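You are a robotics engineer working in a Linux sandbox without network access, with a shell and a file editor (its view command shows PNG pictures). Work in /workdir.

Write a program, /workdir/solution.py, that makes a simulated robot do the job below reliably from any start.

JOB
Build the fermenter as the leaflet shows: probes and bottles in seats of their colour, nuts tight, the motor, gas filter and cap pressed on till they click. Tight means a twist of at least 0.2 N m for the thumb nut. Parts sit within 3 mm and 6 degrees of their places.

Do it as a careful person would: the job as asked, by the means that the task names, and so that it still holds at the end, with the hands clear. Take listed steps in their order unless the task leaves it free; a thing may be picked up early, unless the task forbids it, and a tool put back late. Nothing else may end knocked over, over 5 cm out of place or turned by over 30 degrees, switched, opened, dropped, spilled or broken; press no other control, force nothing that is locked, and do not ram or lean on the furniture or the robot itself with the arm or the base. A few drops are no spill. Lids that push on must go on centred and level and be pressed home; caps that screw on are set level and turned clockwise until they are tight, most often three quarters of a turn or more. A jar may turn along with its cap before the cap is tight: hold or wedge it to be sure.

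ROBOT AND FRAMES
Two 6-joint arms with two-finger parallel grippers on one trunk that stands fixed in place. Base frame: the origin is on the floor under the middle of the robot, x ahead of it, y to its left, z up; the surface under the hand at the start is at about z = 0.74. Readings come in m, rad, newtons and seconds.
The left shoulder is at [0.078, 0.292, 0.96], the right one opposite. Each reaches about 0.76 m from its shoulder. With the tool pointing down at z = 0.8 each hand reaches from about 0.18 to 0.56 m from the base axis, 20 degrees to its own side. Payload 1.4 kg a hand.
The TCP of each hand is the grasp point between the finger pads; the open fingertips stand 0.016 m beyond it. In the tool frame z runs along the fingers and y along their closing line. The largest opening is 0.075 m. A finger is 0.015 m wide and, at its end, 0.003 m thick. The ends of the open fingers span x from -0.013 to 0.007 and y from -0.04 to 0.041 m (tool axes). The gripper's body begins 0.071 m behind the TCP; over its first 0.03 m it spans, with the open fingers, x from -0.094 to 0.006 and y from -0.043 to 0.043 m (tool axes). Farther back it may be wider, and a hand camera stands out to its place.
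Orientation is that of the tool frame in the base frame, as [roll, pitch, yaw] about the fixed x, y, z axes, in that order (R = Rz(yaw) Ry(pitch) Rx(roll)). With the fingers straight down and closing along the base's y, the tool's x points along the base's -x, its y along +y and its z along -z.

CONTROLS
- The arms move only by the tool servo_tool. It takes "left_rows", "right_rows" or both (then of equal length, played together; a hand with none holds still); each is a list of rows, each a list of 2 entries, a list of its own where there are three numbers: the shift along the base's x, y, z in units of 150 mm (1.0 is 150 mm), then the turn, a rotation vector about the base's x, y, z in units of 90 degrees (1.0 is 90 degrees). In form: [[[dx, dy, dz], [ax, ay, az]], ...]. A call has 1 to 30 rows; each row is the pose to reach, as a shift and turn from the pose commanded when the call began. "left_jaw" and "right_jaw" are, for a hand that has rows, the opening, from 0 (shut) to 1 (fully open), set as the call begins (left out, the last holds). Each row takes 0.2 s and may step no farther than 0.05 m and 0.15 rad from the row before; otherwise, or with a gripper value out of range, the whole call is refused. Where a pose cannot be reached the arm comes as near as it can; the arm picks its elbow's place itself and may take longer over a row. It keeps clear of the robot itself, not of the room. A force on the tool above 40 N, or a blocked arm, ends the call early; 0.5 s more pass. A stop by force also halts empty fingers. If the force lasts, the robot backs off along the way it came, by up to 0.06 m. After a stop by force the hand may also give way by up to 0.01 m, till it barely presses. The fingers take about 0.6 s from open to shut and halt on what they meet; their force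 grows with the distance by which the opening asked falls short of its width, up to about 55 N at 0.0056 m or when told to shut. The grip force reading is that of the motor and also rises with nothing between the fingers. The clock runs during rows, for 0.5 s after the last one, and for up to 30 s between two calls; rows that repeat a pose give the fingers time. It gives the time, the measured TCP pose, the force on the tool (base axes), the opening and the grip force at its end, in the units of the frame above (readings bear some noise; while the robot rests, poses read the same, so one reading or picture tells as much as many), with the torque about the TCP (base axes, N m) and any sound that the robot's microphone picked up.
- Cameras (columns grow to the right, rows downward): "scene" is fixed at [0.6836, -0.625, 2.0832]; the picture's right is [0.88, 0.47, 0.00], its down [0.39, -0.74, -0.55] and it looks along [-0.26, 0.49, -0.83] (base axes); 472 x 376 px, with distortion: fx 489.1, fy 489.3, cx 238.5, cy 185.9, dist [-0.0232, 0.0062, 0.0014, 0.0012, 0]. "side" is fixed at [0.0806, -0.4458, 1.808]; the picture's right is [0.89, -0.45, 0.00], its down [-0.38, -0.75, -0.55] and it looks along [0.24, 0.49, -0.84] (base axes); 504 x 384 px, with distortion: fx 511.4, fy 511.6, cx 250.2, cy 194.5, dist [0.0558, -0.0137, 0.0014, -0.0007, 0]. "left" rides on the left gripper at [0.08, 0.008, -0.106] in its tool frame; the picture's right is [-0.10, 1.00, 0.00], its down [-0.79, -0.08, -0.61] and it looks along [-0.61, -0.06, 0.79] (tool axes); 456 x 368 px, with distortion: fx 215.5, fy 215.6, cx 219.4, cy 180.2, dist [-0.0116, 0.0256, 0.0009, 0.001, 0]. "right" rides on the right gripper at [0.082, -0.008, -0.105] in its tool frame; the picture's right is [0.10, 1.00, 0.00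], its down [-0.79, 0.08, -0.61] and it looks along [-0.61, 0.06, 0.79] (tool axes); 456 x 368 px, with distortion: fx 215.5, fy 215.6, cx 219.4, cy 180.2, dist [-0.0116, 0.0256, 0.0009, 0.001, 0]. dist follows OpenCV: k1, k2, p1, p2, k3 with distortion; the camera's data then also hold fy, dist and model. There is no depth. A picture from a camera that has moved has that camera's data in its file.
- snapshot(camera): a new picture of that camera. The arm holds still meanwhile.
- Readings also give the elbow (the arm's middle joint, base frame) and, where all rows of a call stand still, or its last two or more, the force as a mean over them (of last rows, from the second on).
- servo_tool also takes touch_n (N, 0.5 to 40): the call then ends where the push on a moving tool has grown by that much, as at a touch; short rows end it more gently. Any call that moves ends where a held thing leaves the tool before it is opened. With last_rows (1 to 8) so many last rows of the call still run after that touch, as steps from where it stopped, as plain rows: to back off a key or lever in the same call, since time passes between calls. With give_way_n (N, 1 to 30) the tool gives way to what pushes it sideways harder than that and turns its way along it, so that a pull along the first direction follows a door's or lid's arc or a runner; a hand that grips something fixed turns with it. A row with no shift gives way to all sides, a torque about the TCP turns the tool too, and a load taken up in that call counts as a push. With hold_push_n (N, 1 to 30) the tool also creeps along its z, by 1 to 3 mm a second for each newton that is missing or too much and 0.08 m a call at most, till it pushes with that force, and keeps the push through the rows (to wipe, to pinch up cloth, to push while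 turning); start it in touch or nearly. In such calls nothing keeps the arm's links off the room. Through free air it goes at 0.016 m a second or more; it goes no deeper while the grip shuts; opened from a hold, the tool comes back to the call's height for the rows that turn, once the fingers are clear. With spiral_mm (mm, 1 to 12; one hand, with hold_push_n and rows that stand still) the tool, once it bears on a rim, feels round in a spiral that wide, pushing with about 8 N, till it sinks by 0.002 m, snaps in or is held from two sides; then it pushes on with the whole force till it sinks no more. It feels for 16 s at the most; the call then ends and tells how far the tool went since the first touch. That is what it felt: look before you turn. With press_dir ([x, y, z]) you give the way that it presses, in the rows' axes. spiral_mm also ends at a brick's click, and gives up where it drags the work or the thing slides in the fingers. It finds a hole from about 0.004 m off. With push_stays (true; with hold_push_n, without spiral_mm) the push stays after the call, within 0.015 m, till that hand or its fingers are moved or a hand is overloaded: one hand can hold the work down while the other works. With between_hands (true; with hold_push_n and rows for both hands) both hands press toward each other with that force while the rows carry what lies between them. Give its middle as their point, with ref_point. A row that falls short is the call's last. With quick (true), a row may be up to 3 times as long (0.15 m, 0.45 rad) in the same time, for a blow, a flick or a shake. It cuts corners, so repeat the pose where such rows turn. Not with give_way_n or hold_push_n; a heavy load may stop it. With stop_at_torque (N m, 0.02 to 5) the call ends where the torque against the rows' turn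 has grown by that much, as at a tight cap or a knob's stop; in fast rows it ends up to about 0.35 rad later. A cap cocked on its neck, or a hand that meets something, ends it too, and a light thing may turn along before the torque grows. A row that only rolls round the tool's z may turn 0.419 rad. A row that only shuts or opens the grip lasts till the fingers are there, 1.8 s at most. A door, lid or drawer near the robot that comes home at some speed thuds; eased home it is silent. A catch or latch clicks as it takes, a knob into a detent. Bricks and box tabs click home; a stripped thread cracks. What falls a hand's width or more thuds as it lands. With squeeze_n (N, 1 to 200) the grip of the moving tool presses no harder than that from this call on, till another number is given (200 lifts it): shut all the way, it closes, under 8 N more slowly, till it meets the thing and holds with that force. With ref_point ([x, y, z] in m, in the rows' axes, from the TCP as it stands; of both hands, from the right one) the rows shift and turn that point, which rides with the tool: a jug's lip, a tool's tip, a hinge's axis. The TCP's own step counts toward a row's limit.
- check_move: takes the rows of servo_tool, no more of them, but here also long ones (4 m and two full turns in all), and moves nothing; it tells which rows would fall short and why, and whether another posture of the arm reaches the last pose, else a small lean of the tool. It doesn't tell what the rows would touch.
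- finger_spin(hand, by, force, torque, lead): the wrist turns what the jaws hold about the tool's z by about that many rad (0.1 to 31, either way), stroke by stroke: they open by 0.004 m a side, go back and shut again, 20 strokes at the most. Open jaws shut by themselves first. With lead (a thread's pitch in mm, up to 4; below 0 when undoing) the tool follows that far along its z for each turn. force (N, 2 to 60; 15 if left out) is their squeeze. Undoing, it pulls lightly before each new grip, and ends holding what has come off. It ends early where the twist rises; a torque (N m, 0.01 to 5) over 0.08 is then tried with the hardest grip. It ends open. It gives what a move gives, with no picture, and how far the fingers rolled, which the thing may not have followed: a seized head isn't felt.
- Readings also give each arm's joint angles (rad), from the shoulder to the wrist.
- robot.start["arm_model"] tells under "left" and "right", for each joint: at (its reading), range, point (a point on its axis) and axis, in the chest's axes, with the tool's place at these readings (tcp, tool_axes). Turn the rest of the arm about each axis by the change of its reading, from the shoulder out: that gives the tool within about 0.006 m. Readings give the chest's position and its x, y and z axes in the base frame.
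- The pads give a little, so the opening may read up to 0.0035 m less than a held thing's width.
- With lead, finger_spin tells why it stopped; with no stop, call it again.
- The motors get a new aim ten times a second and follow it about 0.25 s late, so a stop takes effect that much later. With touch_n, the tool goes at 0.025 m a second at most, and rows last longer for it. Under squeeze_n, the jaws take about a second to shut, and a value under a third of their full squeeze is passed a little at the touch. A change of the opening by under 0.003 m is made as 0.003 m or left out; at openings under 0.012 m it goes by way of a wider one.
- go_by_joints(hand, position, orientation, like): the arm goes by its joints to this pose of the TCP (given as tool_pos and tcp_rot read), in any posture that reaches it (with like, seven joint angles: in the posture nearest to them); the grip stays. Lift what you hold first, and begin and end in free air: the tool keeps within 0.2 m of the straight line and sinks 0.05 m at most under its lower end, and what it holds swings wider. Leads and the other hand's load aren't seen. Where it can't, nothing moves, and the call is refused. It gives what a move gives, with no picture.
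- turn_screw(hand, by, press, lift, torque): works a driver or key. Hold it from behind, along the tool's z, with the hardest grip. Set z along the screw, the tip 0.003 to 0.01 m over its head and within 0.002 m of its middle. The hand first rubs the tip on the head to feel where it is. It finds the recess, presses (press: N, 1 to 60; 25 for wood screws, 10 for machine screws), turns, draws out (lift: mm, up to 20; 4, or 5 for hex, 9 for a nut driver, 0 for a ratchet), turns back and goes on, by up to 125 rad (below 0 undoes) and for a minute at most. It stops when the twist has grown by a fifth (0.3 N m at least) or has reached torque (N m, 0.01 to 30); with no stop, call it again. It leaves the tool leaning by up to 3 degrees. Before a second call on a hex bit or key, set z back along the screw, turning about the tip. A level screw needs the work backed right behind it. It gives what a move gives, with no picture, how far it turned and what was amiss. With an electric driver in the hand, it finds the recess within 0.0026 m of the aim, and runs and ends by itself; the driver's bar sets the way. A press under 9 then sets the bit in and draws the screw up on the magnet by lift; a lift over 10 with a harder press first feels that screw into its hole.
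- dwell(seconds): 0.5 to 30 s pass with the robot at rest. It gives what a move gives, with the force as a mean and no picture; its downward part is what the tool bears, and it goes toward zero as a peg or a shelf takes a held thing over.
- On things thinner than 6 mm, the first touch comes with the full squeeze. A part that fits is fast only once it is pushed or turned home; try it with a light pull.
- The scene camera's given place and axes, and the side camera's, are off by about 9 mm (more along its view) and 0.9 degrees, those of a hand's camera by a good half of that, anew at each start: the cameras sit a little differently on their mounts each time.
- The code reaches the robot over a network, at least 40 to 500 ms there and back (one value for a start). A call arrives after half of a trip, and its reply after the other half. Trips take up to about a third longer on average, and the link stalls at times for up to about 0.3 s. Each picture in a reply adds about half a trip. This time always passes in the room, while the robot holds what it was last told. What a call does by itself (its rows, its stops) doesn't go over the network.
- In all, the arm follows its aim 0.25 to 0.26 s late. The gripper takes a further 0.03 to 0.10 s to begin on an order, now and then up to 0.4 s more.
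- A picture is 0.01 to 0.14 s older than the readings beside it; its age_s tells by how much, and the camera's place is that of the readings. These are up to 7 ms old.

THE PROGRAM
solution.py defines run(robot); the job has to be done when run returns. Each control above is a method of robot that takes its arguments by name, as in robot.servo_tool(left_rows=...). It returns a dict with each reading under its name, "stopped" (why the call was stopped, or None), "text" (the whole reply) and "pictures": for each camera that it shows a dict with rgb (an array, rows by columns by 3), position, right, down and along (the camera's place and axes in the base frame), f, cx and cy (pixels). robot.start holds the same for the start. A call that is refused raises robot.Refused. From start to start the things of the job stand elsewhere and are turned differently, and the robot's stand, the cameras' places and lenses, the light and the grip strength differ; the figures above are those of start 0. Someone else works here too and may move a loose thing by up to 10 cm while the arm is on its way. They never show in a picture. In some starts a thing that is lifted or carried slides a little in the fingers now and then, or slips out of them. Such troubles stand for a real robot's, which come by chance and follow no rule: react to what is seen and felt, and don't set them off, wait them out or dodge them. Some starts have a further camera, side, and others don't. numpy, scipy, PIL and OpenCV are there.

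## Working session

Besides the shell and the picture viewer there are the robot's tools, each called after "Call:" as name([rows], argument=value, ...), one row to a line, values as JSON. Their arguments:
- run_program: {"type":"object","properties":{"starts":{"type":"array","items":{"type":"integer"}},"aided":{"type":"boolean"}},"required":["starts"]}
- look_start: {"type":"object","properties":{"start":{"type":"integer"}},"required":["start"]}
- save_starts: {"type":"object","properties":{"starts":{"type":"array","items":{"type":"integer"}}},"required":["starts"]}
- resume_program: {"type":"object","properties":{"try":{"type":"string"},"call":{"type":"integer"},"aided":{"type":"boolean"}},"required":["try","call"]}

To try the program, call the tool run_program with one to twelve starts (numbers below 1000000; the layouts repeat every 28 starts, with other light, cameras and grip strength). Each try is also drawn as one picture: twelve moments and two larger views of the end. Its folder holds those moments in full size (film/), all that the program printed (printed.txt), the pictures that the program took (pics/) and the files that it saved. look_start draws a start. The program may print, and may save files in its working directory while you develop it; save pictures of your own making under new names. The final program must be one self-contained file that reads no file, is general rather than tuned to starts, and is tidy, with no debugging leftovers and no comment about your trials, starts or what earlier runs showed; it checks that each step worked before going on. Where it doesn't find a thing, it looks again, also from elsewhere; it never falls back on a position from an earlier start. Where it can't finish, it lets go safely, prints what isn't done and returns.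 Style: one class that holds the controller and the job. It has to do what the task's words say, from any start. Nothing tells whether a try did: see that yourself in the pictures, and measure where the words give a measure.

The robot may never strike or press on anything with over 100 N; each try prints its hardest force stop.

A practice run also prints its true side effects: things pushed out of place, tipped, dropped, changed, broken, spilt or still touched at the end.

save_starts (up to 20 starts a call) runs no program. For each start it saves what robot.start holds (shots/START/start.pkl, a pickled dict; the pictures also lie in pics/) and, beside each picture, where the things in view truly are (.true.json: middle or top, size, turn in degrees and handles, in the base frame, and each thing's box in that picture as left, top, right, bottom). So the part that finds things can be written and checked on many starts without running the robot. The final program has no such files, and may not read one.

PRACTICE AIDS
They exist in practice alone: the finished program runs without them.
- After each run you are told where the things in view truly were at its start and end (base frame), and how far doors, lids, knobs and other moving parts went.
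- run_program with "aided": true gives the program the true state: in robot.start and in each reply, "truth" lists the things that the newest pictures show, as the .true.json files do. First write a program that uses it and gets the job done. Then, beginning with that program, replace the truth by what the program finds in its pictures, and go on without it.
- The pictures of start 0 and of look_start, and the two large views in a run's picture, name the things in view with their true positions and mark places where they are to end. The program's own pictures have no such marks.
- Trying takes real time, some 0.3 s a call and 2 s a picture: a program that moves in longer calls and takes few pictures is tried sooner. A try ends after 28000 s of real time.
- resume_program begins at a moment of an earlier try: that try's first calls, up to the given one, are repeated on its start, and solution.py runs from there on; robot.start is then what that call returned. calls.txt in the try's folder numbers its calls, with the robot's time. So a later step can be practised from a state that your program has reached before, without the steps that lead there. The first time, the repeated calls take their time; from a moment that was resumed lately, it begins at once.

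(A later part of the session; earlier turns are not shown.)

```bash
cd /workdir && cat src/i_job.py
```

```text
    # ------------------------------------------------------------ planning

    def named(self, name):
        return next(thing for thing in self.things if thing.name == name)

    def home_berth(self, thing):
        part = thing.part
        return make_berth(self.named(part.parent), pose(part.seat), part.gates, part.clear, home=True)

    def final_frame(self, thing):
        part = thing.part
        return self.final_frame(self.named(part.parent)) @ pose(part.seat) if part else frame_of(thing)

    def rack_berths(self, thing):
        taken = [other.local[1, 3] for other in self.parts if other.known and other.parent is self.rack]
        holes = [hole * MM for hole in ([WIDE_HOLE] if thing.name == "stirrer" else RACK_HOLES)]
        gates = [(height, RACK_TOP * MM) for height, _ in thing.part.gates]
        return [make_berth(self.rack, pose((0, hole, RACK_TOP * MM - thing.part.hangs)), gates)
                for hole in holes if all(abs(hole - y) > 20 * MM for y in taken)]

    def table_berths(self, thing, reliefs, attitude=np.eye(4)):
        """Free places on the table: some between the arms and some near the thing."""
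        seats = self.random.uniform((-0.2, -0.6, 0), (0.2, 0.55, 0), (1500, 3))
        spots, radius = apply(frame_of(self.base), seats), length(apply(attitude, thing.shape.skin)[:, :2]).max()
        rim = np.array([(*polar(radius * share, angle), 0) for share in (0.5, 1) for angle in range(0, 360, 30)])
        free = heights_at(reliefs[..., -1], spots[:, None] + rim).max(1) < TABLE_Z + MM
        free &= spots[:, 0] - radius > 0.2
        shared = np.max([length(spots - arm.chain.points[0]) for arm in self.arms], 0)
        berths = []
        for distance, count in ((shared, 10), (length(spots - frame_of(thing)[:3, 3]), 6)):
            for _ in range(count):
                if free.any():
                    seat = seats[np.where(free, distance, np.inf).argmin()]
                    free &= length(seats - seat) > 0.04
                    berths.append(make_berth(self.base, pose(seat, UP * self.random.uniform(1.6, 4.7)) @ attitude))
        return berths

    def handling_costs(self, arm, frames, holds, rise, opening, reliefs):
        """The cost of holding a part at a pose and above it, for each hold and each of some poses."""
        tools = (frames @ holds[:, None]).reshape(-1, 4, 4)
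        costs = np.where((tools[:, 2, 2] < 0.05) & (abs(tools[:, 2, 1]) < 0.45), 0, np.inf)
        for lift in (rise, 0, rise / 2):
            left = np.flatnonzero(np.isfinite(costs))
            if len(left):
                here = self.awkwardness(arm, lifted(tools[left], lift), opening, reliefs)
                costs[left] = np.maximum(costs[left], here)
        return costs.reshape(len(holds), len(frames))

    def berthing_costs(self, arm, thing, berth, holds, reliefs, width=None):
        part = thing.part
        spins, drop = SPINS[:1] if berth.home and part.keyed else SPINS, part.drop * berth.home
        return self.handling_costs(arm, raised(frame_of(berth), drop) @ hinge(UP, spins), holds, berth.rise - drop,
                                   (width or part.width) + part.release, reliefs)

    def rise_from_rest(self, thing):
        """How far a thing has to be lifted to come clear of where it rests."""
        if thing.parent is self.rack:
            return thing.part.hangs + 12 * MM
        home = self.home_berth(thing)
        if home.parent.known and length(self.place_in(home, thing)[:2]) < 10 * MM:
            return home.rise
        return 30 * MM

    def takings(self, thing, frame, rise, reliefs, waist=None, cramped=False):
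        """For each arm and hold, the least cost of taking a thing at a pose, and the turn about it that does so.
        In a cramped place the fingers open less, and may come at a small thing aslant."""
        part = thing.part
        holds, drawbacks = grips(part, is_upright(frame), waist)
        pinch, width = waist[:2] if waist else (part.pinch, part.width)
        spins = np.arange(0, 360, 360 if part.keyed else 7.5 if cramped else 15)
        slants = np.arange(-24, 25, 8) if cramped and thing.shape.reach < 30 * MM else [0]
        spins, slants = np.transpose(list(itertools.product(spins, slants)))
        turns = hinge(UP, spins * DEG) @ hinge((1, 0, 0), slants * DEG, UP * pinch)
        opening = width + (min(part.spare, 9 * MM) if cramped else part.spare)
        costs = np.array([self.handling_costs(arm, frame @ turns, holds, rise, opening, reliefs) for arm in self.arms])
        costs += drawbacks[:, None] + np.square(slants / 12) + 2 * cramped
        costs += self.whim * (1 + np.cos(3 * spins * DEG + self.random.uniform(0, 2 * np.pi, (2, 1, 1))))
        return Record(holds=holds, costs=costs.min(2), cost=costs.min(initial=np.inf), turns=turns[costs.argmin(2)],
                      width=width, opening=opening)

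    def takings_from_rest(self, thing, reliefs, waist=None):
        if any(arm.held is thing for arm in self.arms):
            costs = np.array([[0 if arm.held else np.inf] for arm in self.arms])
            return Record(holds=inverse(thing.local)[None], costs=costs, cost=0, turns=hinge(UP, np.zeros((2, 1))),
                          width=thing.width, opening=None)
        place = thing, frame_of(thing), self.rise_from_rest(thing), reliefs, waist
        roomy = self.takings(*place)
        return roomy.cost >= DETOUR_COST and cheapest([roomy, self.takings(*place, cramped=True)]) or roomy

    def best_move(self, thing, takings, berth, reliefs, *further):
        costs = takings.costs.copy()
        for (arm, cost), stop in itertools.product(zip(self.arms, costs), [berth, *further]):
            left = np.isfinite(cost)
            if left.any():
                cost[left] += self.berthing_costs(arm, thing, stop, takings.holds[left], reliefs, takings.width).min(1)
        side, hold = np.unravel_index(costs.argmin(), costs.shape)
        return Record(cost=costs.min(), arm=self.arms[side], hold=takings.turns[side, hold] @ takings.holds[hold],
                      width=takings.width, opening=takings.opening, berth=berth)

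    def plan(self, thing):
        """The arm, the hold and the berth for a thing's next move: home, or where it can be taken anew."""
        reliefs = self.reliefs(thing)
        takings = self.takings_from_rest(thing, reliefs)
        best = self.best_move(thing, takings, self.home_berth(thing), reliefs)
        best = self.plan_detour(thing, takings, reliefs, best)
        fallen = takings.opening and not is_upright(frame_of(thing)) and not thing.part.wall
        if fallen and (takings.cost > 2 * DETOUR_COST or best.cost == np.inf):
            others = [self.takings_from_rest(thing, reliefs, waist) for waist in waists(thing.shape)]
            for takings in sorted(others, key=lambda takings: takings.cost)[:2]:
                best = self.plan_detour(thing, takings, reliefs, best)
        return best

    def plan_detour(self, thing, takings, reliefs, best):
        """Betters a move, if it can, by one that leaves the thing in the rack or on the table, easier to take."""
        part, home, uprightness = thing.part, self.home_berth(thing), frame_of(thing)[2, 2]
        attitudes = [np.eye(4)] + [lie for lie in part.lies if lie[2, 2] > -0.5 and uprightness < 0.9]
        if uprightness < -0.5:
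            attitudes = [*attitudes[:2], resting(thing.shape, -20), *part.lies[-1:]]
        least = takings.cost + DETOUR_COST + 2
        for attitude in attitudes:
            if best.cost <= least:
                break
            stands = is_upright(attitude)
            holds = grips(part, stands)[0]
            onward = np.array([self.berthing_costs(arm, thing, home, holds, reliefs).min(1) for arm in self.arms])
            if not stands:
                detours = np.where(holds[:, 2, 2] < -0.5, 3, 6) + 3 * (attitudes[1] - attitude)[2, 2]
                onward = np.minimum(onward, DETOUR_COST * detours)
            berths = self.rack_berths(thing) if part.hangs and stands else self.table_berths(thing, reliefs, attitude)
            for berth in berths:
                if best.cost < least + onward.min():
                    break
                move = self.best_move(thing, takings, berth, reliefs)
                if move.cost < best.cost:
                    anew = self.takings(thing, frame_of(berth), berth.rise, reliefs)
                    move.cost += DETOUR_COST + min((anew.costs + onward).min(), 15 * DETOUR_COST)
                    best = cheapest([best, move])
        return best

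    def plan_ahead(self, thing):
        """A move out of a place where the growing fermenter would keep the hands from a thing, if that pays."""
        later = self.reliefs(thing, self.parts[:self.parts.index(thing)])
        staying = self.takings_from_rest(thing, later).costs.min()
        if staying < 2 * DETOUR_COST:
            return None
        reliefs = self.reliefs(thing)
        takings = self.takings_from_rest(thing, reliefs)
        if not takings.costs.min() + DETOUR_COST < staying:
            return None
        moves = [self.best_move(thing, takings, berth, reliefs) for berth in self.table_berths(thing, reliefs)]
        for move in moves:
            move.cost += self.takings(thing, frame_of(move.berth), move.berth.rise, later).costs.min()
        return cheapest(move for move in moves if move.cost < staying)

    def plan_fishing(self, nut):
        """A move that sets the tip of a probe into the bore of a nut, and the berth to which it then draws the nut."""
        reliefs, frame, ends = self.reliefs(nut), frame_of(nut), []
        for distance, angle in itertools.product((0.05, 0.08, 0.12, 0.17), range(0, 360, 20)):
            end = pose((*polar(distance, angle), 0)) @ frame
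            if heights_at(reliefs[..., 4], np.linspace(frame, end, 20)[3:, :3, 3]).max() < TABLE_Z + MM:
                berth = make_berth(None, pose((*end[:2, 3], TABLE_Z + 6 * MM)))
                ends.append(Record(berth=berth, cost=self.takings(nut, end, RUNG, reliefs).costs.min() + 40 * distance))
        bore = make_berth(None, pose((*frame[:2, 3], TABLE_Z + 6 * MM)), [(0, TABLE_Z + nut.shape.height)])
        bore.parent, bore.local = nut, inverse(frame) @ bore.local
        moves = []
        for probe in (thing for thing in map(self.named, ("yellow probe", "black tube")) if thing.known):
            reliefs = self.reliefs(probe)
            takings = self.takings_from_rest(probe, reliefs)
            for end in sorted(ends, key=lambda end: end.cost)[:6]:
                move = self.best_move(probe, takings, bore, reliefs, end.berth)
                moves.append(Record(probe=probe, move=move, end=end.berth, cost=move.cost + end.cost))
        return cheapest(moves)

    # ------------------------------------------------------------ taking and putting

    def take(self, thing, move):
        arm, part, rise = move.arm, thing.part, self.rise_from_rest(thing)

        def goal(lift=0.0):
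            return lifted(frame_of(thing) @ move.hold, lift)

        over = self.height_over(thing, goal()) + 14 * MM
        self.travel(arm, goal(over + 22 * MM), move.opening)
        self.look(arm)
        thing.doubted = thing.missed
        require(not thing.missed, "it is not where it was")
        self.check_reach(arm, goal(), 3 * MM)
        if part.wall and not is_upright(frame_of(thing)):  # The fingers can only get in from its open end.
            for lift in (over, 0):
                self.slide(arm, pose(frame_of(thing)[:3, 2] * 22 * MM) @ goal(lift))
            self.look(arm)
        elif move.opening < move.width + 10 * MM:
            self.slide(arm, goal(over + 3 * MM))
            self.look(arm)
            self.steer(arm, lambda tool: aside_and_above(tool, goal())[:2], 0.7 * MM)
        self.descend(arm, goal(), MM)
        self.set_jaws(arm, 0, part.squeeze)
        thing.width, arm.grip = move.width, arm.opening
        require(self.is_gripped(arm, thing) and arm.opening < move.width + 3 * MM, "the fingers missed it")
        slip = pose(-PINCH) @ inverse(frame_of(arm.tool)) @ goal() @ pose(PINCH)
        pinch = pose(PINCH + slip[:3, 3] * (1, 0, 1), rotation_vector(slip) * (0, 1, 0))
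        grip, rest = move.hold @ pose(PINCH), make_berth(thing.parent, thing.local)
        sway = doubt(0, (0, 60 * part.sways, 0), pose(UP * part.hangs / 2, grip[:3, :3]))
        self.attach(thing, arm.tool, pinch @ inverse(grip), doubt(0.7, (25, 8 if part.sways else 25, 25), grip) + sway)
        arm.held, thing.play = thing, doubt((3, 0.5, 3), (30, 90, 30), grip)
        self.lift(arm, rest, rise)

    def descend(self, arm, goal, tolerance):
        """Takes the open fingers down to a pose, exactly."""
        def excess():
            return aside_and_above(frame_of(arm.tool), goal)[2]

        self.slide(arm, goal, 7 * MM)
        if abs(excess()) > 1.8 * MM:
            self.dip(arm, PINCH, excess())
        if excess() > 6 * MM:
            self.snags.append(goal)
            raise RuntimeError("the hand met something")
        self.steer(arm, lambda tool: aside_and_above(tool, goal)[:2], tolerance)
        if abs(excess()) > 2.5 * MM:
            self.dip(arm, PINCH, excess())

    def lift(self, arm, rest, rise):
        """Lifts what was just gripped, with its foot through the rack's hole or out from under the trunk if need
        be. If it catches, or begins to roll between the fingers, it is left where it rests."""
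        thing, part = arm.held, arm.held.part
        outward = np.clip(0.18 - apply(frame_of(thing), thing.shape.skin)[:, 0].min(), 0, 0.06)
        clear, entry = pose((outward, 0, rise)) @ frame_of(arm.tool), part.hangs - part.foot - RACK_PLATE * MM
        exits = (self.enter(arm, rest, part.foot, entry, trial, -1) for trial in range(len(TRIALS)))
        if rest.parent is not self.rack or not part.foot or any(exits):
            self.slide(arm, clear, 15 * MM, free=False)
        rolls = part.rolls and arm.grip - arm.opening > (0.15 + self.whim) * MM
        if rolls or clear[2, 3] - frame_of(arm.tool)[2, 3] > 16 * MM:
            self.lower(arm, rest, 0)
            self.snags += [frame_of(arm.tool)] if rolls else []
            self.let_go(arm, rest)
            raise RuntimeError("it rolls between the fingers" if rolls else "it catches on something")
        self.check_hold(arm)

    def height_over(self, thing, tool):
        return apply(frame_of(thing), thing.shape.skin)[:, 2].max() - apply(tool, PINCH)[2]

    def is_gripped(self, arm, thing):
        return arm.opening > max(thing.width - 5 * MM, MM)

    def check_hold(self, arm):
        """Sees that a thing is still held and how it sits in the fingers, even if it has slid or swung far."""
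        thing = arm.held
        require(self.is_gripped(arm, thing), "it slipped out of the fingers")
        view = self.look(arm)
        if thing.missed:
            slips = self.random.normal(0, (8 * MM, MM, 8 * MM, 0.15, 0.6, 0.15), (80, 6)) * np.c_[0:1:80j]
< truncated lines 254-392 >
...art
        fall = self.place_in(berth, thing)[2] if berth.home and part.drop else 0
        local = inverse(frame_of(berth.parent)) @ raised(frame_of(thing), -fall)
        if not berth.gates:
            local = pose((*local[:2, 3], berth.local[2, 3]), berth.local[:3, :3]) @ hinge(UP, berth.spin)
        self.set_jaws(arm, arm.opening + part.release)
        arm.held, thing.placed = None, berth.home
        thing.play = doubt(3, (30, 30, 30 * part.keyed), pose(UP * part.pinch))
        self.attach(thing, berth.parent, local, thing.play / 4)
        if berth.parent.part:
            self.covariance[berth.parent.slot, berth.parent.slot] += doubt((0.5, 0.5, 0.1), 1)
        self.slide(arm, lifted(frame_of(arm.tool), self.height_over(thing, frame_of(arm.tool)) + 35 * MM), free=False)
        self.look(arm)
        thing.doubted = not berth.home and not (thing.seen and is_upright(local))
        if thing.missed and not berth.home:
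            self.lose(thing)

    def stow(self, arm):
        """Puts what a hand holds away: in the rack, or on the table as it can rest there, or else nearly so."""
        thing, part, reliefs = arm.held, arm.held.part, self.reliefs()
        standing = [] if part.hangs else [np.eye(4), resting(thing.shape, 75), resting(thing.shape, 55)]
        attitudes = standing[:1] + [raised(lie, gap * MM) for gap in (0, 5, 11) for lie in part.lies] + standing[1:]
        hanging = [self.rack_berths(thing)] if part.hangs and not thing.missed else []
        for berths in itertools.chain(hanging, (self.table_berths(thing, reliefs, attitude) for attitude in attitudes)):
            takings = self.takings_from_rest(thing, reliefs)
            move = cheapest(self.best_move(thing, takings, berth, reliefs) for berth in berths)
            with contextlib.suppress(RuntimeError):
                if move and self.is_gripped(arm, thing):
                    return self.put(arm, move.berth)
            require(arm.held, f"the hand met something over the {thing.name}")
        raise RuntimeError(f"there is no place for the {thing.name}")

    # ------------------------------------------------------------ the nuts

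    def fish(self, nut):
        """Draws a nut that no hand can get at into the open, with the tip of a probe in its bore."""
        fishing = self.plan_fishing(nut)
        require(fishing, "no hand can get at it")
        probe, arm, bore, end = fishing.probe, fishing.move.arm, fishing.move.berth, fishing.end
        self.take(probe, fishing.move)
        self.bring(arm, bore)
        self.check_hold(arm)
        self.thread(arm, bore, lambda: True)
        self.dip(arm, probe.local[:3, 3], self.place_in(bore, probe)[2])
        end.spin = SPINS[(self.spin_costs(arm, end) + 8 * abs(wrap(SPINS - bore.spin))).argmin()]
        self.slide(arm, self.tool_over(end, probe, 0), 6 * MM, free=False)
        drawn = pose((*self.place_in(bore, probe)[:2], 0)) @ frame_of(nut)
        self.attach(nut, self.base, inverse(frame_of(self.base)) @ drawn, doubt((3, 3, 0.3), 1))
        self.slide(arm, raised(frame_of(arm.tool), bore.rise), free=False)
        self.check_hold(arm)
        self.stow(arm)
        self.lose(nut)

    def plan_stroke(self, nut):
        """The arm, the hold and a long clockwise run of spins by which a nut can be turned."""
        holds, drawbacks = grips(nut.part, True)
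        reliefs, strokes, counts = self.reliefs(nut), [], np.arange(1, 13)
        for arm in self.arms:
            for hold, drawback, costs in zip(holds, drawbacks,
                                             self.berthing_costs(arm, nut, self.home_berth(nut), holds, reliefs)):
                for first, spin in enumerate(SPINS):
                    cost = np.maximum.accumulate(np.roll(costs, -first))[counts] + drawback / 2 + 60 / counts
                    sweep = SPINS[counts[cost.argmin()]]
                    strokes.append(Record(cost=cost.min() + arm.parked, arm=arm, hold=hold, middle=spin + sweep / 2,
                                          sweep=sweep))
        require(cheapest(strokes), "no arm can turn it")
        return cheapest(strokes)

    def turn(self, arm, tools, opening=None, **options):
        """Sets the fingers, if an opening is given, then sweeps quickly through some tool poses."""
        path = self.joints_for(arm, tools)
        aims = self.aims_for(arm, path, np.clip(np.gradient(path, axis=0) / 0.0008, -1, 1))
        pause = [self.aims_for(arm, arm.joints)] * (0 if opening is None else 2)
        self.play(arm, [*pause, *aims, aims[-1], aims[-1]], opening, quick=True, **options)

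    def screw(self, nut, turns, pace, squeeze):
        """Turns a nut clockwise stroke by stroke, feeling its twist after each angle of pace. Returns whether it
        became tight: the twist, of which the wrist's friction makes up to 0.1 N m, is high or stays fairly high."""
        stroke, berth = self.plan_stroke(nut), self.home_berth(nut)
        arm, opening = stroke.arm, nut.part.width + 12 * MM
        strokes = int(np.ceil(2 * np.pi * turns / stroke.sweep))
        first, last = stroke.middle + np.pi * turns / strokes * np.array([1, -1])

        def tools(start, end):
            spins = np.linspace(start, end, int(abs(end - start) / 0.36) + 2)
            return raised(frame_of(berth), self.place_in(berth, nut)[2]) @ hinge(UP, spins) @ stroke.hold

        self.travel(arm, raised(tools(first, last)[0], 30 * MM), opening)
        self.look(arm)
        self.slide(arm, tools(first, last)[0], 7 * MM)
        spin, twists, tight = first, [0], False
        while strokes and not tight:
            if spin == last:
                self.turn(arm, tools(last, first), opening, squeeze_n=200)
                spin = first
            end = spin - pace if spin - last > 1.4 * pace else last
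            self.turn(arm, tools(spin, end), 0 if spin == first else None, squeeze_n=squeeze)
            nut.local = raised(nut.local, THREAD_PITCH * (end - spin) / (2 * np.pi))
            twists.append(arm.moment[2])
            tight = twists[-1] > TIGHT_TWIST or sum(twist > SLIPPING_TWIST for twist in twists[-8:]) > 5
            spin, strokes = end, strokes - (end == last)
            pace = 0.18 if twists[-1] > 0.16 and pace < 1 else pace
        self.set_jaws(arm, opening)
        self.slide(arm, raised(frame_of(arm.tool), 30 * MM), free=False)
        self.covariance[nut.slot, nut.slot] += doubt((0.3, 0.3, 2), 5)
        self.look(arm)
        return tight

    def run_down(self, nut):
        """Runs a nut down till it nearly meets the head, which one tight nut alone would tip."""
        for _ in range(4):
            gap = self.place_in(self.home_berth(nut), nut)[2] + THREAD_LENGTH
            if gap < 2 * MM:
                return
            self.screw(nut, min(gap, THREAD_LENGTH) / THREAD_PITCH - 0.35, np.inf, 15)
        raise RuntimeError("it does not run down its thread")

    def tighten(self, nuts):
        """Tightens the nuts in turn, and once more since each eases the others."""
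        for pace, nut in itertools.product((0.45, 0.18), nuts):
            require(self.screw(nut, 3, pace, SQUEEZE), "it does not get tight")

    # ------------------------------------------------------------ the job

    def lose(self, thing):
        self.attach(thing, self.base, inverse(frame_of(self.base)) @ frame_of(thing), 0)
        thing.known = False

    def recover(self, thing, afresh):
        """Gets the hands clear after a mishap and sees whether a thing is still held, still in its place, or lost.
        One that is held oddly, or is to be taken afresh, is put down."""
        for arm in self.arms:
            if arm.held and not self.is_gripped(arm, arm.held):
                self.lose(arm.held)
                arm.held = None
            if not arm.parked and not arm.held:
                self.withdraw(arm, thing)
            if not arm.parked:
                self.look(arm)
                if thing.known and not thing.seen and not thing.placed and not arm.held:
                    self.lose(thing)
            if arm.held and (afresh or arm.held is not thing or thing.missed):
                self.stow(arm)

    def withdraw(self, arm, thing=None):
        """Opens a hand a little and lifts it off a thing."""
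        self.set_jaws(arm, min(arm.opening + 5 * MM, FULL_OPENING))
        rungs = self.ladder(arm, frame_of(arm.tool), arm.opening, self.reliefs(thing))[0]
        self.glide(arm, rungs[:3], 20 * MM, free=False)

    def persist(self, thing, action):
        """Does something to a thing. Whenever it goes wrong, starts over from what the cameras show, a little
        differently each time."""
        for attempt in range(ATTEMPTS):
            self.whim = max(attempt - 1, 0) / 2
            try:
                if attempt:
                    self.recover(thing, attempt % 2 == 0)
                return action(thing)
            except self.troubles as trouble:
                print(f"{thing.name}: {trouble}")
        raise RuntimeError(f"gave up on the {thing.name}")

    def carry(self, thing, move):
        if not move.arm.held:
            self.take(thing, move)
        self.put(move.arm, move.berth)

    def set_aside(self, thing):
        if thing.doubted or not thing.known:
            self.search(thing)
        move = self.plan_ahead(thing)
        if move:
            self.carry(thing, move)
        for arm in self.arms:
            if arm.held:
                self.stow(arm)

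    def sits_home(self, thing):
        home = self.home_berth(thing)
        place = inverse(frame_of(home)) @ frame_of(thing)
        miss = apply(place - np.eye(4), thing.shape.centre) / (4.5 * MM, 4.5 * MM, max(home.allowance, 4.5 * MM))
        return length(miss) < 1 and place[2, 2] > np.cos(5 * DEG)

    def check_seat(self, thing):
        """Sees whether a part that was felt to go home still sits there now that the fingers are off it."""
        view = None
        for _ in range(3):
            if not thing.seen:
                view = self.inspect(thing, view)
        thing.placed = self.sits_home(thing) and not thing.missed
        if thing.missed:
            self.lose(thing)

    def centre(self, cage):
        """Centres the cage, which slid the last bit by itself, by spreading the fingers in it one way and across."""
        berth, reliefs, narrow = self.home_berth(cage), self.reliefs(), SPREAD_IN_CAGE - 18 * MM
        tilts = np.arange(-10, 36, 5)
        holds = pose(UP * (cage.shape.height - 12 * MM)) @ pointing(0, tilts * DEG) @ pose(-PINCH)
        costs = np.array([self.handling_costs(arm, frame_of(berth) @ hinge(UP, SPINS), holds, 45 * MM, narrow, reliefs)
                          for arm in self.arms]) + np.square((tilts[:, None] - 8) / 12)
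        pairs = costs.min((0, 1)) + np.roll(costs.min((0, 1)), len(SPINS) // 4)
        require(np.isfinite(pairs.min()), "no hand can reach into it")
        for spin in (pairs.argmin(), pairs.argmin() - len(SPINS) // 4):
            side, tilt = np.unravel_index(costs[..., spin].argmin(), costs.shape[:2])
            arm, hold = self.arms[side], hinge(UP, SPINS[spin]) @ holds[tilt]
            self.travel(arm, raised(frame_of(berth) @ hold, 45 * MM))
            self.set_jaws(arm, narrow)
            self.look(arm)
            self.descend(arm, frame_of(berth) @ hold, MM)
            self.look(arm)
            self.steer(arm, lambda tool: aside_and_above(tool, frame_of(berth) @ hold)[:2], 0.4 * MM)
            self.set_jaws(arm, FULL_OPENING, 10)
            spread = arm.opening
            self.set_jaws(arm, narrow)
            self.slide(arm, raised(frame_of(arm.tool), 45 * MM), free=False)
            require(abs(spread - SPREAD_IN_CAGE) < 5.5 * MM, "the fingers do not feel it around them")
        self.attach(cage, berth.parent, berth.local, doubt(0.7, 5))

    def bring_home(self, thing):
        for _ in range(6):
            if thing.doubted or not thing.known:
                self.search(thing)
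                thing.placed = self.sits_home(thing) and not thing.part.clicks
            if thing.placed:
                return
            move = self.plan(thing)
            if np.isfinite(move.cost):
                self.carry(thing, move)
            else:
                require(thing.name == "nut" and abs(frame_of(thing)[2, 2]) > 0.9, "no arm can bring it to its place")
                self.fish(thing)
            if thing.placed and not thing.part.clicks and not thing.part.drop:
                self.check_seat(thing)
        require(thing.placed, "it does not sit in its place")

    def fit(self, thing):
        self.bring_home(thing)
        if thing.name == "vessel":  # Its glass shows poorly, but it can only stand flat inside its ring.
            thing.play = doubt((1.5, 1.5, 0.6), 1)
            self.attach(thing, self.base, pose(thing.part.seat), thing.play)
        if thing.name == "cage":
            self.centre(thing)
        if thing.name == "nut":
            self.run_down(thing)
            nuts = [other for other in self.parts if other.name == "nut"]
            if thing is nuts[-1]:
                self.tighten(nuts)
        thing.done = True

    def prepare(self):
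        for arm in self.arms:
            tool = frame_of(arm.tool)
            if tool[2, 3] < 0.98:
                self.slide(arm, raised(tool, 0.99 - tool[2, 3]), 25 * MM)
        for arm in self.arms:
            self.calibrate(arm)
        self.locate(self.rack)
        self.locate(self.leaflet)
        self.survey(self.things, frame_of(self.base)[:3, 3], (0.33, 0.62), 6, 20)

    def assemble(self):
        for thing in self.parts:
            if thing.name in ("vessel", "head") and not thing.done:
                for other in self.parts[self.parts.index(thing) + 1:]:
                    if other.known and other.parent is self.base:
                        self.persist(other, self.set_aside)
            self.persist(thing, self.fit)

    def retire(self):
        """Puts down whatever is still held and takes both hands clear."""
        for arm in sorted(self.arms, key=lambda arm: not arm.held):
            for _ in range(3):
                with contextlib.suppress(*self.troubles):
                    if arm.held and self.is_gripped(arm, arm.held):
                        self.stow(arm)
            with contextlib.suppress(*self.troubles):
                if arm.held:
                    self.lose(arm.held)
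                    arm.held = None
                if not arm.parked:
                    self.withdraw(arm)
                    self.park(arm)

    def build(self):
        try:
            self.prepare()
            self.assemble()
        except self.troubles as trouble:
            print(f"Stopped: {trouble}")
        self.retire()
        undone = [thing.name for thing in self.parts if not thing.done]
        print("Not done: " + ", ".join(undone) if undone else "The fermenter is built.")


def run(robot):
    Builder(robot).build()
```

```bash
cd /workdir && sed -n 250,395p src/i_job.py
```

```text
        require(self.is_gripped(arm, thing), "it slipped out of the fingers")
        view = self.look(arm)
        if thing.missed:
            slips = self.random.normal(0, (8 * MM, MM, 8 * MM, 0.15, 0.6, 0.15), (80, 6)) * np.c_[0:1:80j]
            holds = [pose(PINCH + slip[:3], slip[3:]) @ pose(-PINCH) @ thing.local for slip in slips]
            others = self.scene(view, thing)
            fits = [fit_shape(view, thing.shape, frame_of(arm.tool) @ hold, thing.play, others) for hold in holds]
            scores = [fit.support * fit.evidence / (fit.evidence + 4) for fit in fits]
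            unmoved = scores[0] > 0.17 and arm.opening > 0.7 * arm.grip
            require(unmoved or max(scores) > 0.45, "it does not show in the fingers as it should")
            best = np.argmax(scores) if max(scores) > scores[0] + 0.2 else 0
            if scores[best] > 0.44:
                self.attach(thing, arm.tool, holds[best] @ pose(*fits[best].move.reshape(2, 3)), thing.play / 4)
                self.observe(arm, view, thing)

    def look_across(self, arm, point):
        """Has the free hand look at a point of the held part too, since one camera tells depth poorly."""
        thing = arm.held
        self.covariance[thing.slot, thing.slot] += thing.play / 4
        with contextlib.suppress(RuntimeError):
            self.inspect(thing, Record(camera=frame_of(arm.camera)), point)
        self.park(next(other for other in self.arms if other is not arm))

    def put(self, arm, berth):
        self.bring(arm, berth)
        if berth.gates:
            self.check_hold(arm)
            if length(self.place_in(berth, arm.held)[:2]) > 20 * MM:
                self.bring(arm, berth)
                self.check_hold(arm)
            self.thread(arm, berth, lambda: self.seat(arm, berth))
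        else:
            self.look(arm)
            self.seat(arm, berth)
        self.let_go(arm, berth)

    def spin_costs(self, arm, berth):
        """The cost of each spin at which the held part can be set into a berth, with some allowance for its hold."""
        holds = np.array([raised(inverse(arm.held.local), lift) for lift in (-5 * MM, 0, 3 * MM)])
        costs = self.berthing_costs(arm, arm.held, berth, holds, self.reliefs()).min(0)
        require(np.isfinite(costs.min()), "it can't be put there as it is held")
        return costs

    def bring(self, arm, berth):
        """Takes the held part over a berth. If it is near already, it is spun little."""
        place = inverse(frame_of(berth)) @ frame_of(arm.held)
        swings = abs(wrap(SPINS - np.arctan2(place[1, 0], place[0, 0]))) * (length(place[:2, 3]) < 40 * MM)
        berth.spin, self.clicked = SPINS[(self.spin_costs(arm, berth) + 4 * swings).argmin()], False
        self.travel(arm, self.tool_over(berth, arm.held, berth.rise))

    def thread(self, arm, berth, finish):
        """Takes the held part through the gates of a berth, the last one again and again till a finish succeeds."""
        for gate in berth.gates:
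            entries = (self.enter(arm, berth, *gate, trial) for trial in range(len(TRIALS)))
            require(any(entered and (gate is not berth.gates[-1] or finish()) for entered in entries),
                    "it would not go in")

    def tool_over(self, berth, thing, lift):
        return raised(frame_of(berth), lift) @ hinge(UP, berth.spin) @ inverse(thing.local)

    def place_in(self, berth, thing):
        return (frame_of(thing) - frame_of(berth))[:3, 3]

    def enter(self, arm, berth, height, entry, trial, way=1):
        """Tries to get the held part down (or up) through a narrow place. The wrist aims it, in later trials a
        little aside or for the height at which it was felt to stop. Then the shoulder alone dips it, since the
        other joints stick exactly where they are."""
        thing = arm.held
        keyed, spot = berth.home and thing.part.keyed, apply(thing.local, UP * height)
        aside, contact = TRIALS[trial] * (1 + self.whim % 1.5), entry + way * berth.felt * (trial % 2)

        def miss(tool):
            place = inverse(frame_of(berth)) @ tool @ thing.local
            sweep = joint_rates(arm.chain, arm.joints, spot)[SHOULDER, :3] @ frame_of(berth)[:3, :3]
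            landing = apply(place, UP * height) - sweep * (place[2, 3] - contact) / sweep[2]
            return np.r_[landing[:2] - aside, [0.08 * rotation_vector(place)[2]] * keyed]

        def gap():
            return way * (self.place_in(berth, thing)[2] - entry)

        require(frame_of(thing)[2, 2] > np.cos(20 * DEG), "it has turned in the fingers")
        if not 0 < gap() < 25 * MM or frame_of(thing)[2, 2] < np.cos(3.5 * DEG):
            self.slide(arm, self.tool_over(berth, thing, entry + way * 11 * MM), free=False)
        for tolerance in (2 * MM, 3.5 * MM):
            depth = way * (gap() - 5 * MM - max(berth.felt, 0))
            if abs(depth) > tolerance:
                self.dip(arm, spot, depth - 2.5 * MM * (depth < 0))
        if way > 0 and trial % 3 < 2 - (trial > 2):
            self.steer(arm, miss, 1.2 * MM, WRIST[:2 + keyed])
            if trial in CROSS_CHECKED:
                self.look_across(arm, UP * height)
            self.check_hold(arm)
        self.steer(arm, miss, thing.part.aim, WRIST[:2 + keyed])
        self.dip(arm, spot, way * (gap() + 7 * MM))
        berth.felt = np.clip(gap() + MM, -4 * MM, 4 * MM)
        return gap() < -2.5 * MM

    def dip(self, arm, spot, depth):
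        """Lowers a point of the tool by the shoulder alone."""
        change = -depth / joint_rates(arm.chain, arm.joints, spot)[SHOULDER, 2] * np.eye(6)[SHOULDER]
        shares = np.r_[np.linspace(0, 1, int(abs(depth) / (4 * MM)) + 2)[1:], 1, 1]
        self.play(arm, self.aims_for(arm, arm.joints, np.sign(change)) + np.outer(shares, change))

    def lower(self, arm, berth, lift):
        """Slides the held part down to a lift over a berth, in stages too short for the soft arm to press hard
        on anything. Returns whether the part kept up."""
        height, stage = self.place_in(berth, arm.held)[2], 14 * MM
        while height > lift:
            height, stage = height - stage if height - stage > lift + 5 * MM else lift, 28 * MM
            goal = self.tool_over(berth, arm.held, height)
            self.slide(arm, goal, 8 * MM, free=False)
            if length(apply(frame_of(arm.tool) - goal, PINCH)) > 9 * MM:
                return False
        return True

    def seat(self, arm, berth):
        """Takes the held part all the way down. Returns whether it got there, and clicked if it should."""
        thing, part = arm.held, arm.held.part
        drop, loose, clicks = (part.drop, part.loose, part.clicks) if berth.home else (0, False, False)
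        if not self.lower(arm, berth, drop or 5 * MM * loose):
            return False
        if loose:
            self.check_hold(arm)
            self.steer(arm, lambda tool: (tool @ thing.local - frame_of(berth))[:2, 3], 0.7 * MM)
            if drop:
                return True
            self.slide(arm, raised(frame_of(arm.tool), -self.place_in(berth, thing)[2]), 2 * MM, free=False)
        self.press(arm, FIRM_PUSH if clicks else LIGHT_PUSH if berth.gates else 1.5)
        return self.clicked if clicks else self.place_in(berth, thing)[2] < berth.allowance

    def press(self, arm, force):
        """Pushes the held part straight down, harder each time, up to a force or a click. The soft arm has to
        be aimed so far beyond the part that the robot may take it for blocked, which does no harm."""
        for push in np.linspace(0, force, int(force / 9) + 2)[1:]:
            if not self.clicked:
                ways = np.linalg.solve(joint_rates(arm.chain, arm.joints, PINCH).T, (0, 0, -1, 0, 0, 0))
                aim = self.aims_for(arm, arm.joints, np.clip(ways, -1, 1), push)
                with contextlib.suppress(RuntimeError):
                    self.play(arm, [*np.linspace(arm.aim, aim, 4)[1:], aim])
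        self.play(arm, [arm.joints])

    def let_go(self, arm, berth):
        thing, part = arm.held, arm.held.part
        fall = self.place_in(berth, thing)[2] if berth.home and part.drop else 0
        local = inverse(frame_of(berth.parent)) @ raised(frame_of(thing), -fall)
        if not berth.gates:
```

```bash
cd /workdir && tail -70 runs/044_start1066/calls.txt | cut -c1-200; ls runs/044_start1066/pics | tail -50 | tr '\n' ' '
```

```text
527 1217.2 s servo_tool
528 1221.4 s servo_tool
529 1221.9 s snapshot
530 1224.1 s servo_tool
531 1225.6 s servo_tool
532 1227.3 s servo_tool
533 1228.9 s servo_tool
534 1230.4 s servo_tool
535 1232.0 s servo_tool
536 1233.5 s servo_tool
537 1235.1 s servo_tool
538 1237.2 s servo_tool
539 1239.6 s servo_tool
540 1242.0 s servo_tool
541 1244.4 s servo_tool
542 1246.4 s servo_tool
543 1248.1 s servo_tool
544 1249.3 s servo_tool
545 1251.1 s servo_tool
546 1253.5 s servo_tool
547 1254.0 s snapshot
548 1259.0 s go_by_joints
549 1261.3 s servo_tool
550 1261.8 s snapshot
551 1264.8 s servo_tool
552 1266.3 s servo_tool
553 1267.9 s servo_tool
554 1270.4 s servo_tool
555 1273.4 s servo_tool
556 1273.8 s snapshot
557 1279.1 s servo_tool
558 1279.5 s snapshot
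559 1281.7 s servo_tool
560 1282.1 s snapshot
561 1284.9 s servo_tool
562 1286.9 s servo_tool
563 1288.6 s servo_tool
564 1290.2 s servo_tool
565 1291.8 s servo_tool
566 1292.2 s snapshot
567 1294.4 s servo_tool
568 1296.0 s servo_tool
569 1298.1 s servo_tool
570 1300.1 s servo_tool
571 1301.9 s servo_tool
572 1303.7 s servo_tool
573 1305.2 s servo_tool
574 1306.9 s servo_tool
575 1308.5 s servo_tool
576 1310.0 s servo_tool
577 1311.6 s servo_tool
578 1313.2 s servo_tool
579 1314.7 s servo_tool
580 1316.3 s servo_tool
581 1318.2 s servo_tool
582 1320.2 s servo_tool
583 1324.5 s servo_tool
584 1328.7 s servo_tool
585 1330.9 s servo_tool
586 1331.5 s snapshot
587 1338.2 s snapshot
588 1339.4 s snapshot
589 1340.4 s snapshot
590 1341.5 s snapshot
591 1342.7 s snapshot
592 1343.8 s snapshot
593 1346.7 s servo_tool
594 1349.5 s servo_tool
595 1350.6 s go_by_joints
596 1354.9 s servo_tool
413_left.json 413_left.png 416_right.json 416_right.png 445_right.json 445_right.png 478_left.json 478_left.png 481_right.json 481_right.png 507_right.json 507_right.png 535_right.json 535_right.png 538_right.json 538_right.png 543_right.json 543_right.png 555_right.json 555_right.png 576_left.json 576_left.png 580_right.json 580_right.png 598_right.json 598_right.png 602_right.json 602_right.png 608_right.json 608_right.png 610_right.json 610_right.png 612_right.json 612_right.png 618_right.json 618_right.png 639_right.json 639_right.png 640_right.json 640_right.png 641_right.json 641_right.png 642_right.json 642_right.png 643_right.json 643_right.png 644_right.json 644_right.png 645_right.json 645_right.png 
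```

View /workdir/runs/044_start1066/film.png

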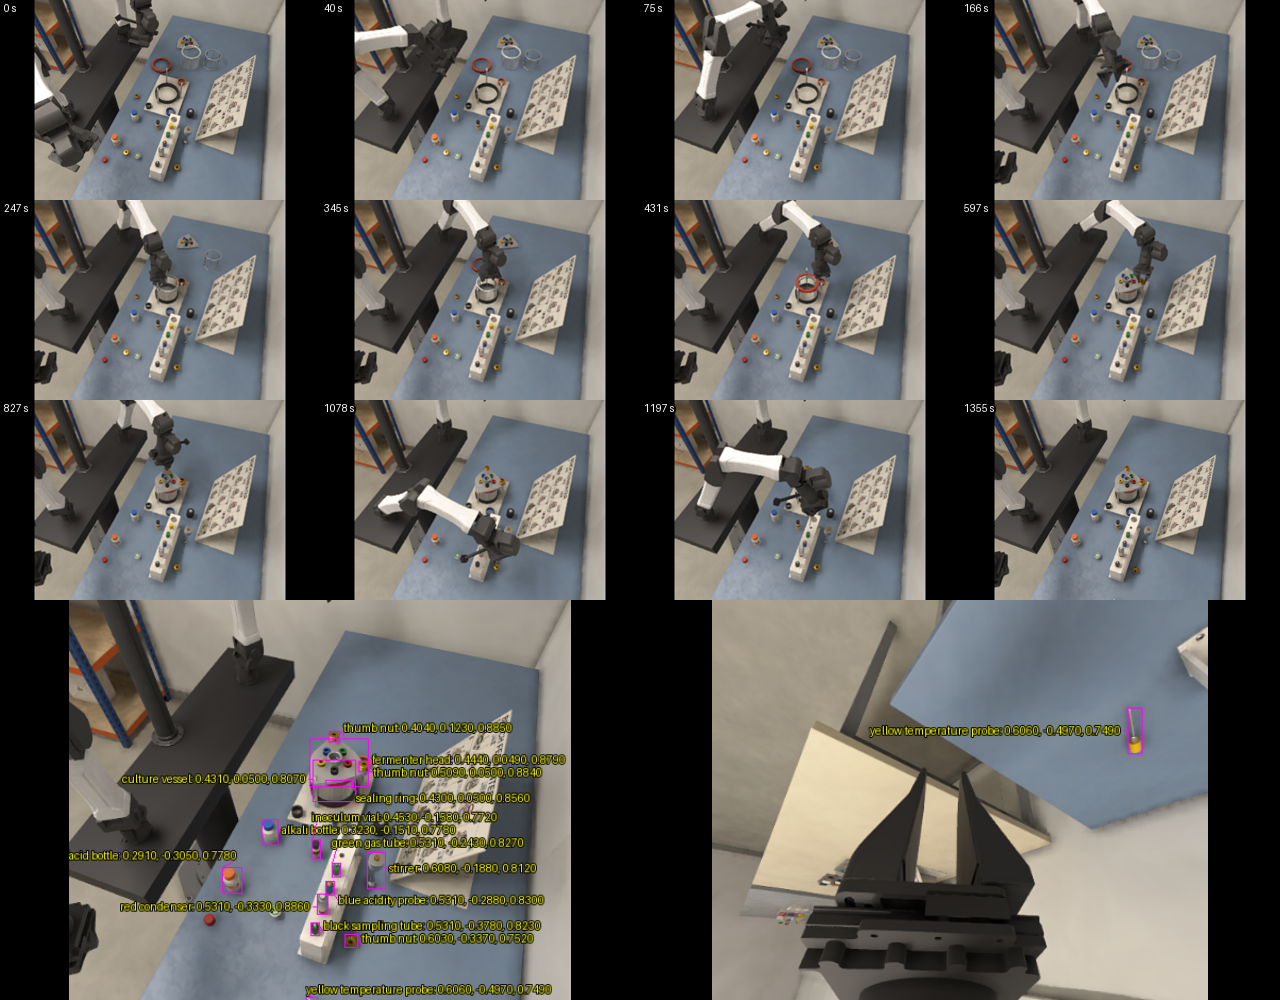

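```bash
cd /workdir && cat pv.py | head -30; python pv.py 044_start1066 535,538,543,555,576,580,598,602,608,610,612,618,639,645 4 0.9
```

```text
"""pv.py run/start n1,n2,... cols scale [x0 y0 x1 y1]"""
import sys,glob,cv2,numpy as np
r,s=sys.argv[1].split('/'); ns=eval('['+sys.argv[2]+']'); cols=int(sys.argv[3]); sc=float(sys.argv[4]); box=list(map(int,sys.argv[5:9])) or [0,0,456,368]
ims=[]
for n in ns:
    f=glob.glob(f'runs/{r}_start{s}/pics/{n:03d}_*.png')[0]; im=cv2.imread(f)[box[1]:box[3],box[0]:box[2]]
    im=cv2.resize(im,None,fx=sc,fy=sc,interpolation=cv2.INTER_CUBIC); cv2.putText(im,f.split('/')[-1][:5],(4,18),0,.6,(0,255,255),2); ims.append(im)
while len(ims)%cols: ims.append(0*ims[0])
cv2.imwrite('v/a.png',np.vstack([np.hstack(ims[i:i+cols]) for i in range(0,len(ims),cols)]))Traceback (most recent call last):
  File "/workdir/pv.py", line 3, in <module>
    r,s=sys.argv[1].split('/'); ns=eval('['+sys.argv[2]+']'); cols=int(sys.argv[3]); sc=float(sys.argv[4]); box=list(map(int,sys.argv[5:9])) or [0,0,456,368]
    ^^^
ValueError: not enough values to unpack (expected 2, got 1)
```

View /workdir/v/a.png

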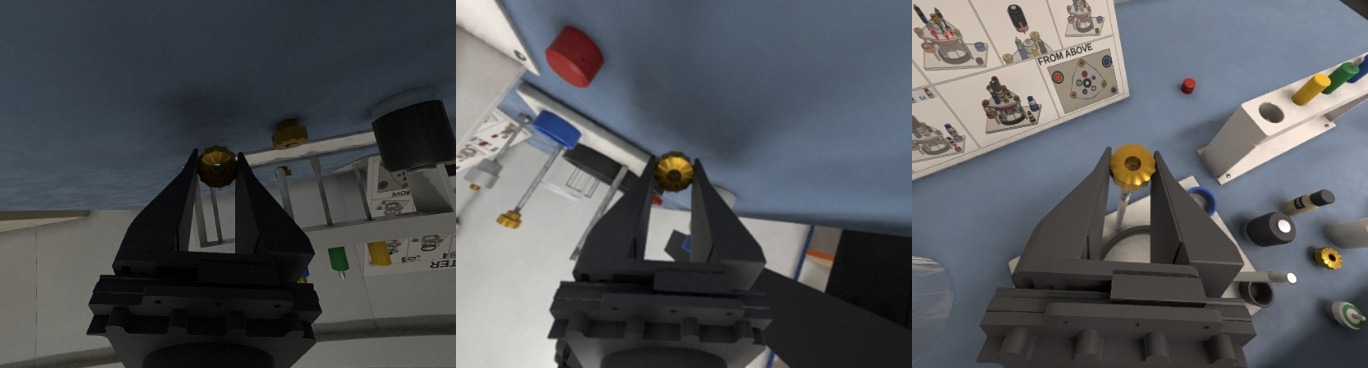

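```bash
cd /workdir && python pv.py 044/1066 481,507,535,538,543,555,576,580,598,602,608,610,612,618,639,645 4 0.9; sed -n 470,530p runs/044_start1066/calls.txt | tr '\n' ';'
```

```text
470 1113.4 s servo_tool;471 1114.9 s servo_tool;472 1116.5 s servo_tool;473 1118.1 s servo_tool;474 1119.6 s servo_tool;475 1121.1 s servo_tool;476 1122.8 s servo_tool;477 1124.3 s servo_tool;478 1125.9 s servo_tool;479 1128.5 s servo_tool;480 1130.6 s servo_tool;481 1132.4 s servo_tool;482 1133.9 s servo_tool;483 1135.5 s servo_tool;484 1137.7 s servo_tool;485 1138.1 s snapshot;486 1139.9 s go_by_joints;487 1144.6 s servo_tool;488 1145.0 s snapshot;489 1147.3 s servo_tool;490 1148.9 s servo_tool;491 1150.5 s servo_tool;492 1152.0 s servo_tool;493 1152.5 s snapshot;494 1154.8 s servo_tool;495 1156.4 s servo_tool;496 1158.0 s servo_tool;497 1159.5 s servo_tool;498 1161.0 s servo_tool;499 1162.6 s servo_tool;500 1165.0 s servo_tool;501 1166.9 s servo_tool;502 1168.6 s servo_tool;503 1170.3 s servo_tool;504 1171.8 s servo_tool;505 1172.2 s snapshot;506 1174.4 s servo_tool;507 1176.0 s servo_tool;508 1177.5 s servo_tool;509 1179.0 s servo_tool;510 1181.1 s servo_tool;511 1183.1 s servo_tool;512 1184.8 s servo_tool;513 1186.5 s servo_tool;514 1188.0 s servo_tool;515 1189.6 s servo_tool;516 1191.2 s servo_tool;517 1192.8 s servo_tool;518 1195.0 s servo_tool;519 1196.9 s servo_tool;520 1198.7 s servo_tool;521 1200.2 s servo_tool;522 1201.7 s servo_tool;523 1206.5 s servo_tool;524 1210.7 s servo_tool;525 1211.1 s snapshot;526 1212.8 s go_by_joints;527 1217.2 s servo_tool;528 1221.4 s servo_tool;529 1221.9 s snapshot;530 1224.1 s servo_tool;
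```

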